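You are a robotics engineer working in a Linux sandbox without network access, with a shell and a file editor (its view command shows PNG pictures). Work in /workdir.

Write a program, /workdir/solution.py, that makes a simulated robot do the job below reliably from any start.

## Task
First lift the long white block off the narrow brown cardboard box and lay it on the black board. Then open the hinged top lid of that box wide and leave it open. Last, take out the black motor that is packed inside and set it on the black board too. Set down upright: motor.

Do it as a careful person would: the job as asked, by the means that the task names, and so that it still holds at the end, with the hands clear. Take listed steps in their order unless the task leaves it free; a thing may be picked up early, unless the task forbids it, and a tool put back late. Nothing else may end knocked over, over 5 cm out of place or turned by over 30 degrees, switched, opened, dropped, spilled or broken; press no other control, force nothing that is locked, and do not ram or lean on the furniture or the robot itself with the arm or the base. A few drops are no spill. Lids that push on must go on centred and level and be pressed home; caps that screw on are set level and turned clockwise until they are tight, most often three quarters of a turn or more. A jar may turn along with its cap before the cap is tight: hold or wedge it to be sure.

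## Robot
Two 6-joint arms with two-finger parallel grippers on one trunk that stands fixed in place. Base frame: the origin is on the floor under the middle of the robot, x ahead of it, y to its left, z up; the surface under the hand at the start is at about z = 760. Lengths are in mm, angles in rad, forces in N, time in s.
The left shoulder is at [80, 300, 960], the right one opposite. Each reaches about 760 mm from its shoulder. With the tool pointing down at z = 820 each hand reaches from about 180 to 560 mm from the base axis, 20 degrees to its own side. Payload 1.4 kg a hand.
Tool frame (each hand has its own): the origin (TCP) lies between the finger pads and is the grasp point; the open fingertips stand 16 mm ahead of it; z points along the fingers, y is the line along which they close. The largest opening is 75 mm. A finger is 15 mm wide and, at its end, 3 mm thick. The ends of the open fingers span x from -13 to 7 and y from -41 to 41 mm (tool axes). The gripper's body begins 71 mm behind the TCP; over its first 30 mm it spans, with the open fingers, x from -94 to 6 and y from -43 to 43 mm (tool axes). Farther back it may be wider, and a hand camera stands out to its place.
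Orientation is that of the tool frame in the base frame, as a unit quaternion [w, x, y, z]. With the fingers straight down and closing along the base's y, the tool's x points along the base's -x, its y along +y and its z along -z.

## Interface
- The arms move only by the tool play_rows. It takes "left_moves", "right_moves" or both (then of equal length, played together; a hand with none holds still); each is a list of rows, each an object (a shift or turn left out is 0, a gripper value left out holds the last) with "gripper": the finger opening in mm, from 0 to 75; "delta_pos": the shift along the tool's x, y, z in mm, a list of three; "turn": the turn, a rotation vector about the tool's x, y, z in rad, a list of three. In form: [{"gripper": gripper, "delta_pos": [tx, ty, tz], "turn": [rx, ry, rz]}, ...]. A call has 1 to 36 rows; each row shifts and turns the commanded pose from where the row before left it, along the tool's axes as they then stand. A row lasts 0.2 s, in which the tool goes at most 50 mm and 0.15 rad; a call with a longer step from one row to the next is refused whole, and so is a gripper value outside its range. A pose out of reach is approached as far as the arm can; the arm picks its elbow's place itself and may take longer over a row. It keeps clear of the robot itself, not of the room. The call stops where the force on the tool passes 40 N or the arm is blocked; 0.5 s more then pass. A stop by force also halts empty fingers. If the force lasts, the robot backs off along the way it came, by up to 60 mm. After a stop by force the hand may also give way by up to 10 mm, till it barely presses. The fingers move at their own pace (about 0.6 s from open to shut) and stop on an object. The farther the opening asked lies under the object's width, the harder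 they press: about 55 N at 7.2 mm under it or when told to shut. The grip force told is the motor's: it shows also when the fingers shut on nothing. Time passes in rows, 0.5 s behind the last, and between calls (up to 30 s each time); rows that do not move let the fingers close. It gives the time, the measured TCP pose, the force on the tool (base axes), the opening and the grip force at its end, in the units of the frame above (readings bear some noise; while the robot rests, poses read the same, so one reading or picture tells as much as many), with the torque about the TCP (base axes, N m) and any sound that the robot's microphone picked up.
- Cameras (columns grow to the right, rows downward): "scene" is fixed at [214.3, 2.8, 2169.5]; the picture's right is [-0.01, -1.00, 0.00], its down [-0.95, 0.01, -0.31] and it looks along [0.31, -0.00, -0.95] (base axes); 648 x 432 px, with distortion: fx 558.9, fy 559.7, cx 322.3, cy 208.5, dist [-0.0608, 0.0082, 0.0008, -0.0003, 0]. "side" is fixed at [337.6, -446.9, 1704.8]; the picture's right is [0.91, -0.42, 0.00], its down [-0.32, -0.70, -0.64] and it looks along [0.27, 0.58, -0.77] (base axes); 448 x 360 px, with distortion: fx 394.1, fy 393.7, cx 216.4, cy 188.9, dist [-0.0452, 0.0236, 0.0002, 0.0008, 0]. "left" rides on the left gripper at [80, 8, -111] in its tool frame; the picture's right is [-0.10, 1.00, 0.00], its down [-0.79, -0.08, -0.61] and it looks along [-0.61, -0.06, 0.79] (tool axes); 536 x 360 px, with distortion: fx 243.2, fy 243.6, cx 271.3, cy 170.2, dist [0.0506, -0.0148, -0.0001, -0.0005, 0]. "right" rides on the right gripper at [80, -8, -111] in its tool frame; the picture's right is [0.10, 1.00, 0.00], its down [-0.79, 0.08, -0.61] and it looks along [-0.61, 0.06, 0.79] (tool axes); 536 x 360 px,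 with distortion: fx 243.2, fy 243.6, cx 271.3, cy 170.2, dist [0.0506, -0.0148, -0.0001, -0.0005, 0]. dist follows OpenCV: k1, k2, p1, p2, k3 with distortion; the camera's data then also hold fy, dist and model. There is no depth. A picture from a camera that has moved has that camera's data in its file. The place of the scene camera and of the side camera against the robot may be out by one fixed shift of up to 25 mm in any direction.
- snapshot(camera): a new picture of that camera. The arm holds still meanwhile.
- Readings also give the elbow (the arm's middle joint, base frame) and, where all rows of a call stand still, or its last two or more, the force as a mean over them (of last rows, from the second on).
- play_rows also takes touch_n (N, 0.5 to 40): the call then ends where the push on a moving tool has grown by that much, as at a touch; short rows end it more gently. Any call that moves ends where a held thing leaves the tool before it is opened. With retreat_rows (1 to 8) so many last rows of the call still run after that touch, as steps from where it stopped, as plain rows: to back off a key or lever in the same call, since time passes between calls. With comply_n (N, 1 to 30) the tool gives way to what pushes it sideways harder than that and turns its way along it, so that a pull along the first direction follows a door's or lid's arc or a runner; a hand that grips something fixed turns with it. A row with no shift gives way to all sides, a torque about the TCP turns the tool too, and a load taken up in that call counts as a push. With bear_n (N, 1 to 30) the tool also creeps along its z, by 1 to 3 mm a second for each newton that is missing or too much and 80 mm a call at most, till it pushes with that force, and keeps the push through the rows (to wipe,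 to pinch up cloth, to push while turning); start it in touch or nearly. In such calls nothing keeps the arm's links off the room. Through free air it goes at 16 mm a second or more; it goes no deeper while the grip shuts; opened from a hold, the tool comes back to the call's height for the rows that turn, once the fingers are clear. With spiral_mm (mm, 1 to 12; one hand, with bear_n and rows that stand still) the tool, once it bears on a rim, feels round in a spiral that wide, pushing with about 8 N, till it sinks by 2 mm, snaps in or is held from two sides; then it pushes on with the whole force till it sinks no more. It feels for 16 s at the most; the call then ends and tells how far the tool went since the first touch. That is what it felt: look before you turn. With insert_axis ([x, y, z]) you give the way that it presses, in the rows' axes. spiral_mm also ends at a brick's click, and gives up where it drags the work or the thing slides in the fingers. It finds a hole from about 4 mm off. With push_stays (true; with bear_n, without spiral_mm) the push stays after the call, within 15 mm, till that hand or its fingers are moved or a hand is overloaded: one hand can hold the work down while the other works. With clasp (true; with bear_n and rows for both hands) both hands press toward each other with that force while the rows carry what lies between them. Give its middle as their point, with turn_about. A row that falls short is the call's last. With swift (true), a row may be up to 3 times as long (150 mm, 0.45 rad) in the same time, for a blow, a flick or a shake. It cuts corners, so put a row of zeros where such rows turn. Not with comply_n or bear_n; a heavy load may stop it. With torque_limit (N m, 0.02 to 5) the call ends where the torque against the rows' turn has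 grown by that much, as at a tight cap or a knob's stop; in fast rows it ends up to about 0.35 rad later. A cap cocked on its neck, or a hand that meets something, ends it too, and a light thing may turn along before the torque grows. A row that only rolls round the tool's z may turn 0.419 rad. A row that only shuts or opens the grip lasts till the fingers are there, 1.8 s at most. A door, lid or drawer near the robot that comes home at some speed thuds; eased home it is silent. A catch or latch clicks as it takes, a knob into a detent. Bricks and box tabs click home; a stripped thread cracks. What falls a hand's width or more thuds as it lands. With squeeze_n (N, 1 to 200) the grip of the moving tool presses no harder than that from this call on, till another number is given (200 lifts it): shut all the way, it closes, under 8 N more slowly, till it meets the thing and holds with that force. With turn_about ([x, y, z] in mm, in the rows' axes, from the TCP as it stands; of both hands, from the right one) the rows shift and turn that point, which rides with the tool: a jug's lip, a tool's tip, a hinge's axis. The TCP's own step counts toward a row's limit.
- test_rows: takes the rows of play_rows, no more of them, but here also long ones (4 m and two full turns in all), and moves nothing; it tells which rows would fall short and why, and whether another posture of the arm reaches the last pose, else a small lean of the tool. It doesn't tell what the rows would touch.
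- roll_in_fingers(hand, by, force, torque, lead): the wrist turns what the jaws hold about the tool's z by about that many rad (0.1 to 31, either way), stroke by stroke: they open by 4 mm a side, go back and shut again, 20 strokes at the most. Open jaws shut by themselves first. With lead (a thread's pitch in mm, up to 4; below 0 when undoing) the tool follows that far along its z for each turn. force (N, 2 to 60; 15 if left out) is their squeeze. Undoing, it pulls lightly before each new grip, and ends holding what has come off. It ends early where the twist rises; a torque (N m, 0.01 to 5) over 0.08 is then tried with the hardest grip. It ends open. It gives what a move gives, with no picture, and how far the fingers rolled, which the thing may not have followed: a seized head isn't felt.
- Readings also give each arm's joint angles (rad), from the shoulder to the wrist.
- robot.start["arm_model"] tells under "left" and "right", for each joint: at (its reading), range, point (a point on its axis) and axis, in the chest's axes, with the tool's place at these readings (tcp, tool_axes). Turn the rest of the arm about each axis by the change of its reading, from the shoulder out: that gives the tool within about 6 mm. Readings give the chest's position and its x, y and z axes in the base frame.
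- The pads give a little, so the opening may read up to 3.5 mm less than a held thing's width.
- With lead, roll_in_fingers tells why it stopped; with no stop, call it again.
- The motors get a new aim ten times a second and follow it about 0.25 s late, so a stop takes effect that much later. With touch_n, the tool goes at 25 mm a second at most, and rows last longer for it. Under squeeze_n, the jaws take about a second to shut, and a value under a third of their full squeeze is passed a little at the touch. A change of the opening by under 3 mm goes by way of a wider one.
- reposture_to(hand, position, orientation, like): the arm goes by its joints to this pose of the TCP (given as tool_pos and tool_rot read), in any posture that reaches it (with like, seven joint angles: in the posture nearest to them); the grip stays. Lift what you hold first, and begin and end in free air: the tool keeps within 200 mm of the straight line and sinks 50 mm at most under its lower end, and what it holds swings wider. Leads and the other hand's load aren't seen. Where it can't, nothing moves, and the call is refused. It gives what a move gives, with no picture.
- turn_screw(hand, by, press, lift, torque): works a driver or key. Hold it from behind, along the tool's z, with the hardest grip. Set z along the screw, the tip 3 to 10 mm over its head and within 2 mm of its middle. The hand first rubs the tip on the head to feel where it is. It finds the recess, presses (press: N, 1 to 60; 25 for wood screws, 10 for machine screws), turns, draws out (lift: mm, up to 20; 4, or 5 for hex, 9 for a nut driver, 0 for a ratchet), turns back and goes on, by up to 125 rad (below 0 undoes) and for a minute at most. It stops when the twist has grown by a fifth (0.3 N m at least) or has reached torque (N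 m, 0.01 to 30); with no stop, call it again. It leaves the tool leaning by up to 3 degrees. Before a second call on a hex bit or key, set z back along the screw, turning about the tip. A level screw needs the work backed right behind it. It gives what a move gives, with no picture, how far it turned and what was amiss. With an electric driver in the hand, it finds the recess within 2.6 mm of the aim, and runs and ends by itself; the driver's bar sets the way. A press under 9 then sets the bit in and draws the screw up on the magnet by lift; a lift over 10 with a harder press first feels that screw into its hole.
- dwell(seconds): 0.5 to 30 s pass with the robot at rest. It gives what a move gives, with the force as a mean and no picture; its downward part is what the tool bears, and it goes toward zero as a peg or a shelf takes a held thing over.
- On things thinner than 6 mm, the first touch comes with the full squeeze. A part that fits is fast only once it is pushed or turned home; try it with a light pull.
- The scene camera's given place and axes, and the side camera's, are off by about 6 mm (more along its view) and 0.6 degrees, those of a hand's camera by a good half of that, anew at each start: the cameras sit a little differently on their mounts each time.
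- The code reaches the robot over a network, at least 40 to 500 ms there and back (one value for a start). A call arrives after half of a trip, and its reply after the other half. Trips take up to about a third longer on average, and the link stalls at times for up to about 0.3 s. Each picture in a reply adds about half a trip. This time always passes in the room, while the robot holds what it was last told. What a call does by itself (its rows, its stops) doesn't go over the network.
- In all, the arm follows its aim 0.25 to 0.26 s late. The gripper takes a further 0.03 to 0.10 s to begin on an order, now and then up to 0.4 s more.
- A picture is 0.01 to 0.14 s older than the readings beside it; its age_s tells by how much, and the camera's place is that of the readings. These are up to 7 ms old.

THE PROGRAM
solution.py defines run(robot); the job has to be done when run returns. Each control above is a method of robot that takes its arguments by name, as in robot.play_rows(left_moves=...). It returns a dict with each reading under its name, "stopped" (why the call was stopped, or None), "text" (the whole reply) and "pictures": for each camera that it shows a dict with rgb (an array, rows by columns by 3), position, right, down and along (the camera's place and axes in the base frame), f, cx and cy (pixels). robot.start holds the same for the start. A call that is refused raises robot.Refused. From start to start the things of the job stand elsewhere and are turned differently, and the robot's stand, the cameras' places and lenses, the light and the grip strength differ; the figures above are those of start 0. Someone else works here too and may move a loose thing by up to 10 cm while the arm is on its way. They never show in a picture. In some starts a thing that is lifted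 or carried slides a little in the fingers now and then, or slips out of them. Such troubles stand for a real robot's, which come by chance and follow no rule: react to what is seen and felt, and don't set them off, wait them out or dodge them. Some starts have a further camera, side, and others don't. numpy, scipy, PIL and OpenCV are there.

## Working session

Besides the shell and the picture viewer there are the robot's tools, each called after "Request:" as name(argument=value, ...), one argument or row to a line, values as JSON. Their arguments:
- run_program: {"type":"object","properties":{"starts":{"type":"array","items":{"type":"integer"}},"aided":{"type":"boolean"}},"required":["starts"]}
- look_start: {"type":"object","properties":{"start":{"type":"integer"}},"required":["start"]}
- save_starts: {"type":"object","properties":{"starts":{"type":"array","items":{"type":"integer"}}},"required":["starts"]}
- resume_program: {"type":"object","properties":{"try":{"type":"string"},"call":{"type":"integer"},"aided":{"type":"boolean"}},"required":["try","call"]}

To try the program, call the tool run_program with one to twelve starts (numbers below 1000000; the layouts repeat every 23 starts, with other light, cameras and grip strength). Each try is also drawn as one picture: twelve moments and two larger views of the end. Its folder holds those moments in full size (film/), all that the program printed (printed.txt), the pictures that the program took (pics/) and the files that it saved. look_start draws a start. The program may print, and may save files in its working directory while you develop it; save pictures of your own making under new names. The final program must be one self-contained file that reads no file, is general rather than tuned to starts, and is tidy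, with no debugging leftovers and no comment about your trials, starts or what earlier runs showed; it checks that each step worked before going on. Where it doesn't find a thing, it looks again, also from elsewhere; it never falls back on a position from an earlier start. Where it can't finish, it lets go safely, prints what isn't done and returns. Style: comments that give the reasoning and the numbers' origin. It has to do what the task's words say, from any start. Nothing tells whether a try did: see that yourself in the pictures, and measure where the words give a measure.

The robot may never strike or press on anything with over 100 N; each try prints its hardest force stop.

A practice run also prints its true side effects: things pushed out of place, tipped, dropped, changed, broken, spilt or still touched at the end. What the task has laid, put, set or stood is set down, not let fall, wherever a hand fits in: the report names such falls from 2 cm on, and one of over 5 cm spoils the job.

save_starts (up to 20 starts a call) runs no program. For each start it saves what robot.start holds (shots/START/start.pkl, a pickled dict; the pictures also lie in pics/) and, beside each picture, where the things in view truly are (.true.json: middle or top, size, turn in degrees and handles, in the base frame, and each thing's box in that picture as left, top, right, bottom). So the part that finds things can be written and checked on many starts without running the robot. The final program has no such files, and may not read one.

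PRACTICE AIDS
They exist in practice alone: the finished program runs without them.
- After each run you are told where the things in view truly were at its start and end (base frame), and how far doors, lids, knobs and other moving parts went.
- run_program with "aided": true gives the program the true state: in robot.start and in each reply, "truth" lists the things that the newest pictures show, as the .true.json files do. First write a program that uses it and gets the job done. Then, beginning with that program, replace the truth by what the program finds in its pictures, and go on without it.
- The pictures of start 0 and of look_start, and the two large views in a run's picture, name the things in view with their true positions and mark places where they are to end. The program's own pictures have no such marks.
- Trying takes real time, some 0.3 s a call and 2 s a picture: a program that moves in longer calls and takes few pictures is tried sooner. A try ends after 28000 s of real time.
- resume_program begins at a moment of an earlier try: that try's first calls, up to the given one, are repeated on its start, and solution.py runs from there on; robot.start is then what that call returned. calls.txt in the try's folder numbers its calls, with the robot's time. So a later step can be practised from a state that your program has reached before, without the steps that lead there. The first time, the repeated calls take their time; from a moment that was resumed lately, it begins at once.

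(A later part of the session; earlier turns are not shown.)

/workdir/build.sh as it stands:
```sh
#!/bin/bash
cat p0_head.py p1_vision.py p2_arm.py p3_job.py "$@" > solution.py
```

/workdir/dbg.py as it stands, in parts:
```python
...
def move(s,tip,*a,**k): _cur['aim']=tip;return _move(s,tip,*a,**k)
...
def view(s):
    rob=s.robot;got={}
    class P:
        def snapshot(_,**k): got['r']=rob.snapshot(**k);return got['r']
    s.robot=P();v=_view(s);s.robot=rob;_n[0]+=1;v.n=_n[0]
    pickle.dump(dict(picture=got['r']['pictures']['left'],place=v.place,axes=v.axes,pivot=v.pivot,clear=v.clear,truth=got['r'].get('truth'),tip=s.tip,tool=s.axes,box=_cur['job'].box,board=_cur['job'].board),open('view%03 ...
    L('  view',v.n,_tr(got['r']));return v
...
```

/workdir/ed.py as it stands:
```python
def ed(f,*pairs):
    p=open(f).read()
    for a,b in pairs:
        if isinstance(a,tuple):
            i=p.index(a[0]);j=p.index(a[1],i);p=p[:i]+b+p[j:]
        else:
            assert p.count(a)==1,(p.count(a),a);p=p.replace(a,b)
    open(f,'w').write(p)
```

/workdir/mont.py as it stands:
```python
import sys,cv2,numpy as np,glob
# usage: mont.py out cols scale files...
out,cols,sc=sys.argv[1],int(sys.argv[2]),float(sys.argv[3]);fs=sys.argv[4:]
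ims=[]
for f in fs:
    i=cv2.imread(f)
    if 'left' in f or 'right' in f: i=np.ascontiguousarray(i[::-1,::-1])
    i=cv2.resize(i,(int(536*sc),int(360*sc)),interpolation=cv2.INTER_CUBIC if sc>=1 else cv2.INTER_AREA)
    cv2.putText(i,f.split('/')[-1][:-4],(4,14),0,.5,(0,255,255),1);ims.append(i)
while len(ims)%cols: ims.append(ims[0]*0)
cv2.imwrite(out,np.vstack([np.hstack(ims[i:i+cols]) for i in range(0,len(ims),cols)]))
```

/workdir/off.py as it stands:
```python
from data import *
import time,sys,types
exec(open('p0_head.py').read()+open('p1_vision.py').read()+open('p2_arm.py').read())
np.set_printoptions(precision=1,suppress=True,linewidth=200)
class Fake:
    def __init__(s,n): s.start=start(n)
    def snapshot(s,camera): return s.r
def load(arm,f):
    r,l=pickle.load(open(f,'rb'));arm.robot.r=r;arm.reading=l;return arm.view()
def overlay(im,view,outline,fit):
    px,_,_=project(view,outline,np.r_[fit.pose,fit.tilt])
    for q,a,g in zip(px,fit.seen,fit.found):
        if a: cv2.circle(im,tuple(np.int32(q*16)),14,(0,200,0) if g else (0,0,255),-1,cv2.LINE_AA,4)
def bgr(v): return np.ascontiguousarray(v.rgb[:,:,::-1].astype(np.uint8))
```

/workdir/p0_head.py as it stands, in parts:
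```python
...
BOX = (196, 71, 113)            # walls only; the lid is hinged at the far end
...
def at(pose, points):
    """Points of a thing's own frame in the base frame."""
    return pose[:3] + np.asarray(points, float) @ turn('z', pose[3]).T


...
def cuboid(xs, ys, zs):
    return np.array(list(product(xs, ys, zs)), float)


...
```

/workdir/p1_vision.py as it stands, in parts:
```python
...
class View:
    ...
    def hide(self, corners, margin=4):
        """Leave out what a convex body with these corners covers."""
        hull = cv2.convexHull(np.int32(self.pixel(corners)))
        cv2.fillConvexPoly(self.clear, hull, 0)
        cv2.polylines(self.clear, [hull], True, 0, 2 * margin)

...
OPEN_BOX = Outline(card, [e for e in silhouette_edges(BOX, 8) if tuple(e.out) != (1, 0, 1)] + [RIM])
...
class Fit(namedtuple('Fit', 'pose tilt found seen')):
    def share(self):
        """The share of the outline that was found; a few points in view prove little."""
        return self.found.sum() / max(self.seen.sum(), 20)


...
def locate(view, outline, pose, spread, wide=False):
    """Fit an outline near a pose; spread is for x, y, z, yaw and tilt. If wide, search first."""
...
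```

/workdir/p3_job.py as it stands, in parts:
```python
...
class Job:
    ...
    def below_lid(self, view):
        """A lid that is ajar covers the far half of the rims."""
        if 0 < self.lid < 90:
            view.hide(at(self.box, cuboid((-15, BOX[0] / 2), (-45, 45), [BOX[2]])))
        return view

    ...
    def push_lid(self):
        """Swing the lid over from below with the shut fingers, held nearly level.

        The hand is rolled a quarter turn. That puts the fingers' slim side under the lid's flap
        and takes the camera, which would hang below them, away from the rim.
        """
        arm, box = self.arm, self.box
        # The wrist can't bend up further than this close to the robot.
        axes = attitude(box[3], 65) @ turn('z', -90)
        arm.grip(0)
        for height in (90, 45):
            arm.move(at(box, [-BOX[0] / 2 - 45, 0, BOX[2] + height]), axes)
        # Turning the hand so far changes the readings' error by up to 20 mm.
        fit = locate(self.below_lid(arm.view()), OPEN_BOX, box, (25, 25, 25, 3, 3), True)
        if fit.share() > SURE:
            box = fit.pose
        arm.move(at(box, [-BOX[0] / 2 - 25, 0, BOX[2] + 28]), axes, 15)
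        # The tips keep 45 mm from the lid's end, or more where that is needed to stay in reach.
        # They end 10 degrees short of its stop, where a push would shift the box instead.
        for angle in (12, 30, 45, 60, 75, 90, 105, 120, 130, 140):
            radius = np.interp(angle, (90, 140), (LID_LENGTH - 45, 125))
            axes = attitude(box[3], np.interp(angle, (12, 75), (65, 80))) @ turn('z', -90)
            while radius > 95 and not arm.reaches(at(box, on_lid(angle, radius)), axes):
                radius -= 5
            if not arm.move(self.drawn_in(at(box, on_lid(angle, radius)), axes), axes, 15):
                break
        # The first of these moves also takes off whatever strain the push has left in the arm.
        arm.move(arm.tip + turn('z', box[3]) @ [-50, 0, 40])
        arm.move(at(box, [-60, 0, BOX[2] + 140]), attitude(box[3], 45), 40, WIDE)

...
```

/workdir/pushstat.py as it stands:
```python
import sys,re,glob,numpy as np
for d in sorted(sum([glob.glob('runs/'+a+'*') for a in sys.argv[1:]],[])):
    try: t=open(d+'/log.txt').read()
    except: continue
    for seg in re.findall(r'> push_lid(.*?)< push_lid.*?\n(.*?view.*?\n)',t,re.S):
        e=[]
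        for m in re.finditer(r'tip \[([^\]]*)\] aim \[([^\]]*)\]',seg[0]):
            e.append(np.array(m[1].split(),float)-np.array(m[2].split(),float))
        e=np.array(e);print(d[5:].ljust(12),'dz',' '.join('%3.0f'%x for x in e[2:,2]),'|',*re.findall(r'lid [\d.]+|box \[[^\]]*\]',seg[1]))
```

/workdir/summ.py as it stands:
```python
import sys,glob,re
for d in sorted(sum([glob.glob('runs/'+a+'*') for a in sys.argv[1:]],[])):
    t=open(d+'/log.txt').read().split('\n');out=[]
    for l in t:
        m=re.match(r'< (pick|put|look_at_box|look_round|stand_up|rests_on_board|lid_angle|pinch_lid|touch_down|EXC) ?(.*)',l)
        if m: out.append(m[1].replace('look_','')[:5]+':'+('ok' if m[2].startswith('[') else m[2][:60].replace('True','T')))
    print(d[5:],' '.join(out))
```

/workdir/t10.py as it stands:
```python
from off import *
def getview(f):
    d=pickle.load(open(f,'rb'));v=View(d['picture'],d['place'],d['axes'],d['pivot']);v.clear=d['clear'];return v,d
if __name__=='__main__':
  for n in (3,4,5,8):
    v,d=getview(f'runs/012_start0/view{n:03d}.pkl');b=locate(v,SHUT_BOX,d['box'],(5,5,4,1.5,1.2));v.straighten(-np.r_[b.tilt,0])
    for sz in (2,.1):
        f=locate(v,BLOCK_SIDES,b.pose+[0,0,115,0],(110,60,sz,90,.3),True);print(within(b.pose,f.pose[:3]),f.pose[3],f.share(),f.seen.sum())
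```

Request:
run_program(
  starts=[3,12,2,4],
  aided=true,
)

```text
start 3: the program ran to its end; ended at 147 s after 100 calls; force stops 0; side effects: none; picture: runs/026_start3/film.png
truly, at the start (base frame, mm): white block middle [579.0, 170.0, 883.0]; black board middle [492.0, -97.0, 768.0], turned -3.0 degrees; cardboard box lid middle [588.0, 160.0, 874.0], turned to -0.0 degrees (shut 0.0, open 150.0); yellow sticky flag middle [465.0, -195.0, 777.0], turned 174.0 degrees; yellow sticky flag middle [524.0, -318.0, 760.0], turned 138.0 degrees; yellow sticky flag middle [483.0, -131.0, 779.0], turned -93.0 degrees; flat usb plug middle [466.0, 456.0, 764.0], turned -5.0 degrees; small screwdriver middle [563.0, -394.0, 767.0], turned -53.0 degrees; usb lead middle [616.0, 304.0, 764.0]; cardboard box middle [591.0, 160.0, 816.0], turned 90.0 degrees; eraser middle [450.0, -520.0, 766.0], turned -110.0 degrees; data plug middle [562.0, 456.0, 764.0], turned 30.0 degrees; driver bit middle [629.0, -398.0, 763.0], turned -88.0 degrees; sticky note pad middle [610.0, -439.0, 769.0], turned -70.0 degrees; yellow pencil middle [664.0, -426.0, 764.0], turned -92.0 degrees; data lead middle [717.0, 243.0, 766.0]
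truly, at the end (base frame, mm): white block middle [523.0, -29.0, 785.0]; black board middle [492.0, -97.0, 768.0], turned -3.0 degrees; cardboard box lid middle [766.0, 159.0, 940.0], turned to 139.5 degrees (shut 0.0, open 150.0); long stepper motor middle [591.0, 160.0, 796.0], turned 90.0 degrees; cardboard box middle [591.0, 160.0, 816.0], turned 90.0 degrees; eraser middle [450.0, -520.0, 766.0], turned -110.0 degrees; marker pen middle [460.0, -650.0, 769.0], turned -78.0 degrees; usb lead middle [616.0, 304.0, 764.0]; yellow sticky flag middle [524.0, -318.0, 760.0], turned 138.0 degrees; sticky note pad middle [610.0, -439.0, 769.0], turned -70.0 degrees; small screwdriver middle [563.0, -394.0, 767.0], turned -53.0 degrees; data lead middle [717.0, 243.0, 766.0]; yellow sticky flag middle [483.0, -131.0, 779.0], turned -93.0 degrees; flat usb plug middle [466.0, 456.0, 764.0], turned -5.0 degrees; driver bit middle [629.0, -398.0, 763.0], turned -88.0 degrees; sponge middle [470.0, -820.0, 776.0]
truly, parts that move: cardboard box lid turns from 0 (shut) to 150 (open) degrees: -0 at the start, -0 to 139.5 on the way, 139.5 at the end; jog button slides from 0 (shut) to 3 (open) mm: -0 at the start, -0 to -0 on the way, -0 at the end; red stop knob slides from 0 (shut) to 7 (open) mm: 0 at the start, 0 to 0 on the way, 0 at the end; control box power switch turns from -9 (shut) to 9 (open) degrees: 9 at the start, 9 to 9 on the way, 9 at the end; self test button slides from 0 (shut) to 2 (open) mm: -0 at the start, -0 to -0 on the way, -0 at the end; home button slides from 0 (shut) to 2 (open) mm: -0 at the start, -0 to -0 on the way, -0 at the end; clear button slides from 0 (shut) to 2 (open) mm: -0 at the start, -0 to -0 on the way, -0 at the end

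start 12: the program ran to its end; ended at 145 s after 102 calls; force stops 0; side effects: none; picture: runs/026_start12/film.png
truly, at the start (base frame, mm): white block middle [613.0, 160.0, 883.0]; black board middle [487.0, -99.0, 768.0], turned 87.0 degrees; cardboard box lid middle [588.0, 160.0, 874.0], turned to -0.0 degrees (shut 0.0, open 150.0); yellow sticky flag middle [524.0, -318.0, 760.0], turned 138.0 degrees; flat usb plug middle [466.0, 456.0, 764.0], turned -5.0 degrees; small screwdriver middle [563.0, -394.0, 767.0], turned -53.0 degrees; eraser middle [450.0, -520.0, 766.0], turned -110.0 degrees; cardboard box middle [591.0, 160.0, 816.0], turned 90.0 degrees; usb lead middle [616.0, 304.0, 764.0]; yellow sticky flag middle [521.0, -108.0, 779.0], turned -3.0 degrees; data plug middle [562.0, 456.0, 764.0], turned 30.0 degrees; driver bit middle [629.0, -398.0, 763.0], turned -88.0 degrees; sticky note pad middle [610.0, -439.0, 769.0], turned -70.0 degrees; yellow sticky flag middle [585.0, -126.0, 777.0], turned -96.0 degrees; yellow pencil middle [664.0, -426.0, 764.0], turned -92.0 degrees; data lead middle [717.0, 243.0, 766.0]
truly, at the end (base frame, mm): white block middle [549.0, 13.0, 785.0]; black board middle [487.0, -99.0, 768.0], turned 87.0 degrees; cardboard box lid middle [762.0, 161.0, 940.0], turned to 139.5 degrees (shut 0.0, open 150.0); long stepper motor middle [587.0, 160.0, 796.0], turned 90.0 degrees; cardboard box middle [587.0, 160.0, 816.0], turned 90.0 degrees; eraser middle [450.0, -520.0, 766.0], turned -110.0 degrees; marker pen middle [460.0, -650.0, 769.0], turned -78.0 degrees; usb lead middle [616.0, 304.0, 764.0]; yellow sticky flag middle [521.0, -108.0, 779.0], turned -3.0 degrees; yellow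 sticky flag middle [524.0, -318.0, 760.0], turned 138.0 degrees; sticky note pad middle [610.0, -439.0, 769.0], turned -70.0 degrees; small screwdriver middle [563.0, -394.0, 767.0], turned -53.0 degrees; data lead middle [717.0, 243.0, 766.0]; yellow sticky flag middle [585.0, -126.0, 777.0], turned -96.0 degrees; sponge middle [470.0, -820.0, 776.0]; driver bit middle [629.0, -398.0, 763.0], turned -88.0 degrees
truly, parts that move: cardboard box lid turns from 0 (shut) to 150 (open) degrees: -0 at the start, -0 to 139.5 on the way, 139.5 at the end; jog button slides from 0 (shut) to 3 (open) mm: -0 at the start, -0 to -0 on the way, -0 at the end; self test button slides from 0 (shut) to 2 (open) mm: -0 at the start, -0 to -0 on the way, -0 at the end; control box power switch turns from -9 (shut) to 9 (open) degrees: 9 at the start, 9 to 9 on the way, 9 at the end; home button slides from 0 (shut) to 2 (open) mm: -0 at the start, -0 to -0 on the way, -0 at the end; clear button slides from 0 (shut) to 2 (open) mm: -0 at the start, -0 to -0 on the way, -0 at the end

start 2: the program ran to its end; ended at 113 s after 97 calls; force stops 0; side effects: none; picture: runs/026_start2/film.png
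truly, at the start (base frame, mm): white block middle [617.0, 151.0, 883.0]; black board middle [584.0, -76.0, 768.0], turned -92.0 degrees; cardboard box lid middle [588.0, 160.0, 874.0], turned to -0.0 degrees (shut 0.0, open 150.0); yellow sticky flag middle [524.0, -318.0, 760.0], turned 138.0 degrees; flat usb plug middle [466.0, 456.0, 764.0], turned -5.0 degrees; small screwdriver middle [563.0, -394.0, 767.0], turned -53.0 degrees; usb lead middle [616.0, 304.0, 764.0]; cardboard box middle [591.0, 160.0, 816.0], turned 90.0 degrees; data plug middle [562.0, 456.0, 764.0], turned 30.0 degrees; eraser middle [450.0, -520.0, 766.0], turned -110.0 degrees; driver bit middle [629.0, -398.0, 763.0], turned -88.0 degrees; sticky note pad middle [610.0, -439.0, 769.0], turned -70.0 degrees; yellow sticky flag middle [485.0, -52.0, 777.0], turned 85.0 degrees; yellow sticky flag middle [549.0, -69.0, 779.0], turned 178.0 degrees; yellow pencil middle [664.0, -426.0, 764.0], turned -92.0 degrees; data lead middle [717.0, 243.0, 766.0]
truly, at the end (base frame, mm): white block middle [596.0, 40.0, 785.0]; black board middle [584.0, -76.0, 768.0], turned -92.0 degrees; cardboard box lid middle [774.0, 160.0, 928.0], turned to 148.2 degrees (shut 0.0, open 150.0); long stepper motor middle [591.0, 160.0, 796.0], turned 90.0 degrees; cardboard box middle [590.0, 160.0, 816.0], turned 90.0 degrees; eraser middle [450.0, -520.0, 766.0], turned -110.0 degrees; marker pen middle [460.0, -650.0, 769.0], turned -78.0 degrees; yellow sticky flag middle [485.0, -52.0, 777.0], turned 85.0 degrees; usb lead middle [616.0, 304.0, 764.0]; yellow sticky flag middle [549.0, -69.0, 779.0], turned 178.0 degrees; yellow sticky flag middle [524.0, -318.0, 760.0], turned 138.0 degrees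; data lead middle [717.0, 243.0, 766.0]; small screwdriver middle [563.0, -394.0, 767.0], turned -53.0 degrees; sticky note pad middle [610.0, -439.0, 769.0], turned -70.0 degrees; driver bit middle [629.0, -398.0, 763.0], turned -88.0 degrees; flat usb plug middle [466.0, 456.0, 764.0], turned -5.0 degrees
truly, parts that move: cardboard box lid turns from 0 (shut) to 150 (open) degrees: -0 at the start, -0 to 148.2 on the way, 148.2 at the end; jog button slides from 0 (shut) to 3 (open) mm: -0 at the start, -0 to -0 on the way, -0 at the end; red stop knob slides from 0 (shut) to 7 (open) mm: 0 at the start, 0 to 0 on the way, 0 at the end; self test button slides from 0 (shut) to 2 (open) mm: -0 at the start, -0 to -0 on the way, -0 at the end; control box power switch turns from -9 (shut) to 9 (open) degrees: 9 at the start, 9 to 9 on the way, 9 at the end; home button slides from 0 (shut) to 2 (open) mm: -0 at the start, -0 to -0 on the way, -0 at the end; clear button slides from 0 (shut) to 2 (open) mm: -0 at the start, -0 to -0 on the way, -0 at the end

start 4: the program ran to its end; ended at 112 s after 77 calls; force stops 0; side effects: none; picture: runs/026_start4/film.png
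truly, at the start (base frame, mm): white block middle [586.0, 191.0, 883.0]; black board middle [503.0, -85.0, 769.0], turned -17.0 degrees; cardboard box lid middle [588.0, 210.0, 874.0], turned to -0.0 degrees (shut 0.0, open 150.0); yellow sticky flag middle [453.0, -174.0, 777.0], turned 160.0 degrees; yellow sticky flag middle [524.0, -268.0, 760.0], turned 138.0 degrees; eraser middle [450.0, -470.0, 766.0], turned -110.0 degrees; small screwdriver middle [563.0, -344.0, 767.0], turned -53.0 degrees; yellow sticky flag middle [487.0, -115.0, 779.0], turned -107.0 degrees; cardboard box middle [591.0, 210.0, 816.0], turned 90.0 degrees; flat usb plug middle [466.0, 506.0, 764.0], turned -5.0 degrees; usb lead middle [616.0, 354.0, 764.0]; sticky note pad middle [610.0, -389.0, 769.0], turned -70.0 degrees; driver bit middle [629.0, -348.0, 763.0], turned -88.0 degrees; data plug middle [562.0, 506.0, 764.0], turned 30.0 degrees; yellow pencil middle [664.0, -376.0, 764.0], turned -92.0 degrees; marker pen middle [460.0, -600.0, 769.0], turned -78.0 degrees
truly, at the end (base frame, mm): white block middle [530.0, -1.0, 785.0]; black board middle [503.0, -85.0, 769.0], turned -17.0 degrees; cardboard box lid middle [768.0, 209.0, 937.0], turned to 141.8 degrees (shut 0.0, open 150.0); long stepper motor middle [590.0, 210.0, 796.0], turned 90.0 degrees; cardboard box middle [590.0, 210.0, 816.0], turned 90.0 degrees; eraser middle [450.0, -470.0, 766.0], turned -110.0 degrees; marker pen middle [460.0, -600.0, 769.0], turned -78.0 degrees; usb lead middle [616.0, 354.0, 764.0]; data lead middle [717.0, 293.0, 766.0]; sponge middle [470.0, -770.0, 776.0]; sticky note pad middle [610.0, -389.0, 769.0], turned -70.0 degrees; small screwdriver middle [563.0, -344.0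, 767.0], turned -53.0 degrees; yellow sticky flag middle [524.0, -268.0, 760.0], turned 138.0 degrees; flat usb plug middle [466.0, 506.0, 764.0], turned -5.0 degrees; aa battery middle [650.0, -598.0, 767.0], turned 0.0 degrees; yellow jar lid middle [711.0, -444.0, 844.0], turned -90.0 degrees
truly, parts that move: cardboard box lid turns from 0 (shut) to 150 (open) degrees: -0 at the start, -0 to 141.8 on the way, 141.8 at the end; jog button slides from 0 (shut) to 3 (open) mm: -0 at the start, -0 to -0 on the way, -0 at the end; red stop knob slides from 0 (shut) to 7 (open) mm: 0 at the start, 0 to 0 on the way, 0 at the end; self test button slides from 0 (shut) to 2 (open) mm: -0 at the start, -0 to -0 on the way, -0 at the end; home button slides from 0 (shut) to 2 (open) mm: -0 at the start, -0 to -0 on the way, -0 at the end; clear button slides from 0 (shut) to 2 (open) mm: -0 at the start, -0 to -0 on the way, -0 at the end; control box power switch turns from -9 (shut) to 9 (open) degrees: 9 at the start, 9 to 9 on the way, 9 at the end
```

```bash
cd /workdir && python3 pushstat.py 026; python3 summ.py 026; for s in 3 12 2 4; do echo; grep -B4 -A9 "> push_lid" runs/026_start$s/log.txt | grep "fit\|mv\|view" | sed 's/block.*| lid/lid/'| cut -c1-130; done; F=""; for s in 3 12 2 4; do n=$(grep -A5 "> push_lid" runs/026_start$s/log.txt | grep -m1 view | awk '{print $2}'); F="$F runs/026_start$s/ov$(printf %03d $n)_left.jpg"; done; python3 mont.py v/a.png 2 1.1 $F
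```

```text
026_start12  dz  -4   5 -11  -1  10   0   3   1   2  -2  -2 -11  -1 | lid 139.5 box [587,160,816]
026_start2   dz  -2   4 -14   0   7   3   4   2   0   1  -2 -16  -4 | lid 148.2 box [590,160,816]
026_start3   dz  -4   4 -10  -5  12   2   3   2   2  -4  -1 -10  -3 | lid 139.5 box [591,160,816]
026_start4   dz  -5   5 -12   1  11  -1   3   2   0   1  -1 -13  -4 | lid 141.8 box [590,210,816]
026_start12 rests:False at_bo:ok pick:T touch:T put:T round:ok rests:T lid_a:0 pinch:T lid_a:28 lid_a:135
026_start2 rests:False at_bo:ok pick:T touch:T put:T round:ok rests:T lid_a:0 pinch:T lid_a:28 lid_a:145
026_start3 rests:False at_bo:ok pick:T touch:T put:T round:ok rests:T lid_a:0 pinch:T lid_a:27 lid_a:135
026_start4 rests:False at_bo:ok pick:T touch:T put:T round:ok rests:T lid_a:0 pinch:T lid_a:28 lid_a:140

     fit ['OPEN_BOX']  [591.1 163.1 757.2  -0.2] [0.2 0. ] 1.00 65
   t117 mv 16 tip [450.9 164.1 960.2] aim [448.1 163.6 960.2] lean 64 bend 135 F [ 3 -1  2] op 0.0  
   t119 mv 2 tip [448.9 162.7 919.3] aim [448.1 163.6 915.2] lean 66 bend 141 F [-1  0  4] op 0.0  
  view 24 lid 26.3 | motor [591,160,796] 90 0 | box [591,160,816] 90 0
     fit ['OPEN_BOX'] W [602.6 171.6 744.8   4. ] [1.7 1.1] 0.97 79
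   t122 mv 4 tip [476.4 164.  881.3] aim [479.8 163.1 885.8] lean 65 bend 138 F [-3  0  3] op 0.0  
   t124 mv 6 tip [555.3 167.8 893.4] aim [555.4 168.3 889.7] lean 66 bend 119 F [-6  2  2] op 0.0  
   t126 mv 3 tip [572.2 168.9 923. ] aim [572.  169.5 933. ] lean 68 bend 116 F [-1  0 -3] op 0.0  
   t128 mv 4 tip [593.7 171.5 959. ] aim [595.6 171.1 963.8] lean 72 bend 111 F [ 2 -2 -3] op 0.0  

     fit ['OPEN_BOX']  [588.4 166.3 757.7   1. ] [0.2 0.1] 1.00 65
   t116 mv 16 tip [444.8 164.2 961.6] aim [445.4 163.9 960.7] lean 65 bend 137 F [ 3 -1 -4] op 0.2  
   t118 mv 2 tip [444.2 163.4 920. ] aim [445.4 163.9 915.7] lean 65 bend 143 F [0 0 2] op 0.2  
  view 23 lid 27.7 | motor [587,160,796] 90 0 | box [587,160,816] 90 0
     fit ['OPEN_BOX'] W [597.  172.5 742.8   4.6] [1.3 2.8] 0.98 84
   t122 mv 4 tip [471.6 162.6 879.8] aim [474.3 162.6 883.8] lean 64 bend 139 F [-3  0  4] op 0.2  
   t124 mv 6 tip [552.3 167.5 893.1] aim [549.8 168.7 887.7] lean 66 bend 121 F [-4  0  1] op 0.2  
   t125 mv 3 tip [564.8 170.2 919.7] aim [566.4 170.  931. ] lean 68 bend 118 F [-1  0 -3] op 0.2  
   t127 mv 4 tip [591.  171.2 960.5] aim [590.  171.9 961.8] lean 73 bend 112 F [ 0  1 -3] op 0.2  

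     fit ['OPEN_BOX']  [589.3 152.9 767.3   0.9] [ 0. -0.] 1.00 47
   t90 mv 16 tip [447.7 151.7 971.8] aim [446.3 150.5 970.3] lean 65 bend 134 F [2 0 1] op 0.0  
   t91 mv 2 tip [447.7 150.  923.1] aim [446.3 150.5 925.3] lean 65 bend 140 F [-1  0  4] op 0.0  
  view 21 lid 30.2 | box [590,160,816] 90 0
     fit ['OPEN_BOX'] W [584.4 150.8 781.5   0.9] [-2.6 -2.1] 0.61 80
   t93 mv 1 tip [456.6 147.9 920.9] aim [461.4 148.8 922.5] lean 65 bend 138 F [-5  3  1] op 0.0  
   t95 mv 6 tip [537.7 148.2 930.9] aim [537.1 150.1 926.4] lean 66 bend 122 F [-4  0  1] op 0.0  
   t96 mv 3 tip [554.  151.9 956.2] aim [553.8 150.3 969.8] lean 67 bend 117 F [ 1 -1 -3] op 0.0  
   t98 mv 4 tip [ 577.   150.1 1000.8] aim [ 577.4  150.7 1000.5] lean 73 bend 111 F [-2  1 -3] op 0.0  

     fit ['OPEN_BOX']  [591.2 206.2 766.4  -0.1] [-0.1  0.3] 0.98 60
   t85 mv 16 tip [446.3 204.3 967.9] aim [448.2 206.5 969.4] lean 65 bend 141 F [0 1 3] op 0.0  
   t87 mv 2 tip [449.7 203.6 924.8] aim [448.2 206.5 924.4] lean 65 bend 146 F [0 1 4] op 0.0  
  view 17 lid 30.5 | box [590,210,816] 90 0
     fit ['OPEN_BOX'] W [576.2 194.7 784.9  -4. ] [-2.4 -1.8] 0.76 76
   t89 mv 1 tip [450.1 204.7 920.8] aim [453.5 203.3 925.9] lean 65 bend 146 F [-2  0  2] op 0.0  
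   t91 mv 6 tip [528.9 199.1 934.8] aim [529.1 198.  929.8] lean 66 bend 128 F [-7  0  1] op 0.0  
   t93 mv 3 tip [546.  196.2 960.7] aim [545.7 196.8 973.1] lean 68 bend 124 F [ 0 -1 -3] op 0.0  
   t94 mv 4 tip [ 568.7  195.4 1005. ] aim [ 569.2  195.2 1003.9] lean 73 bend 118 F [-1 -1 -3] op 0.0  
```

View /workdir/v/a.png

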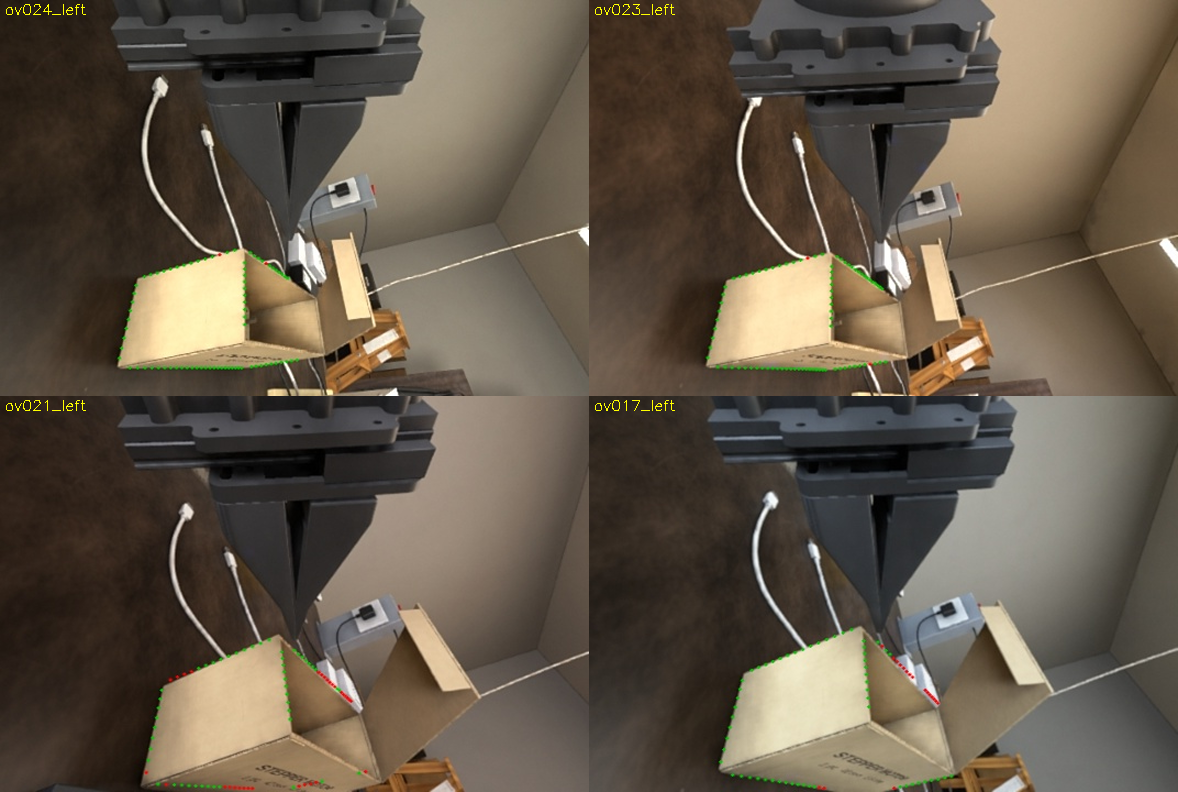

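```bash
cd /workdir && cat > t19.py <<'E'
from t10 import *
for s,n in ((3,24),(12,23),(2,21),(4,17)):
    v,d=getview(f'runs/026_start{s}/view{n:03d}.pkl');box=d['box']
    v.hide(at(box, cuboid((-15, BOX[0] / 2), (-45, 45), [BOX[2]])))
    for sp in ((25,25,25,3,3),(35,35,35,8,7),(50,50,50,10,9)):
        f=locate(v,OPEN_BOX,box,sp,True);m=[-98,0,113]
        print(s,sp,f.pose-box,f.tilt,'%.2f'%f.share(),f.seen.sum(),'mouth',at(f.pose,m)-at(box,m))
E
python3 t19.py
```

```text
3 (25, 25, 25, 3, 3) [ 11.5   8.5 -12.4   4.2] [1.7 1.1] 0.97 79 mouth [ 11.7   1.3 -12.4]
3 (35, 35, 35, 8, 7) [ 11.4   8.5 -12.4   4.2] [1.7 1.1] 0.97 79 mouth [ 11.7   1.3 -12.4]
3 (50, 50, 50, 10, 9) [ 11.5   8.5 -12.4   4.2] [1.7 1.1] 0.97 79 mouth [ 11.7   1.3 -12.4]
12 (25, 25, 25, 3, 3) [  8.6   6.2 -14.9   3.6] [1.3 2.8] 0.98 84 mouth [  8.9  -0.  -14.9]
12 (35, 35, 35, 8, 7) [  8.6   6.2 -14.9   3.6] [1.3 2.8] 0.98 84 mouth [  8.9  -0.  -14.9]
12 (50, 50, 50, 10, 9) [  8.6   6.2 -14.9   3.6] [1.3 2.8] 0.98 84 mouth [  8.9  -0.  -14.9]
2 (25, 25, 25, 3, 3) [-5.  -2.  14.2 -0. ] [-2.6 -2.1] 0.61 80 mouth [-5.  -2.  14.2]
2 (35, 35, 35, 8, 7) [-4.9 -1.9 14.2 -0. ] [-2.7 -2.1] 0.61 80 mouth [-4.9 -1.8 14.2]
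2 (50, 50, 50, 10, 9) [-5.1 -1.8 14.2 -0. ] [-2.7 -2.2] 0.61 82 mouth [-5.1 -1.8 14.2]
4 (25, 25, 25, 3, 3) [-15.  -11.5  18.5  -3.8] [-2.4 -1.8] 0.76 76 mouth [-14.8  -4.9  18.5]
4 (35, 35, 35, 8, 7) [-10.8  -9.3  17.7  -4.6] [-3.3 -0.6] 0.94 64 mouth [-10.5  -1.5  17.7]
4 (50, 50, 50, 10, 9) [-11.2  -9.5  17.7  -4.5] [-3.2 -0.7] 0.83 71 mouth [-10.9  -1.8  17.7]
```

```bash
cd /workdir && python3 - <<'E'
from ed import ed
ed('p3_job.py',(("        # Turning the hand so far changes","        arm.move(at(box, [-BOX[0] / 2 - 25"),'''        # Turning the hand so far changes the readings' error by up to 20 mm and 5 degrees. What
        # counts is where the mouth now seems to be. From the side the board hides the box's foot.
        fit = locate(self.below_lid(arm.view()), OPEN_BOX, box, (35, 35, 35, 8, 7), True)
        if fit.share() > 0.5:
            box = box + np.r_[at(fit.pose, mouth) - at(box, mouth), 0]
'''),
("""        arm, box = self.arm, self.box
        # The wrist can't bend up further than this close to the robot.
""","""        arm, box, mouth = self.arm, self.box, np.array([-BOX[0] / 2, 0, BOX[2]])
        # So near the shoulder and so low, the wrist doesn't bend up much further.
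"""),
("at(box, [-BOX[0] / 2 - 45, 0, BOX[2] + height])","at(box, mouth + [-45, 0, height])"),
("at(box, [-BOX[0] / 2 - 25, 0, BOX[2] + 28])","at(box, mouth + [-25, 0, 28])"))
E
./build.sh dbg.py; python3 -c "import solution"
```

```text
(no output)
```

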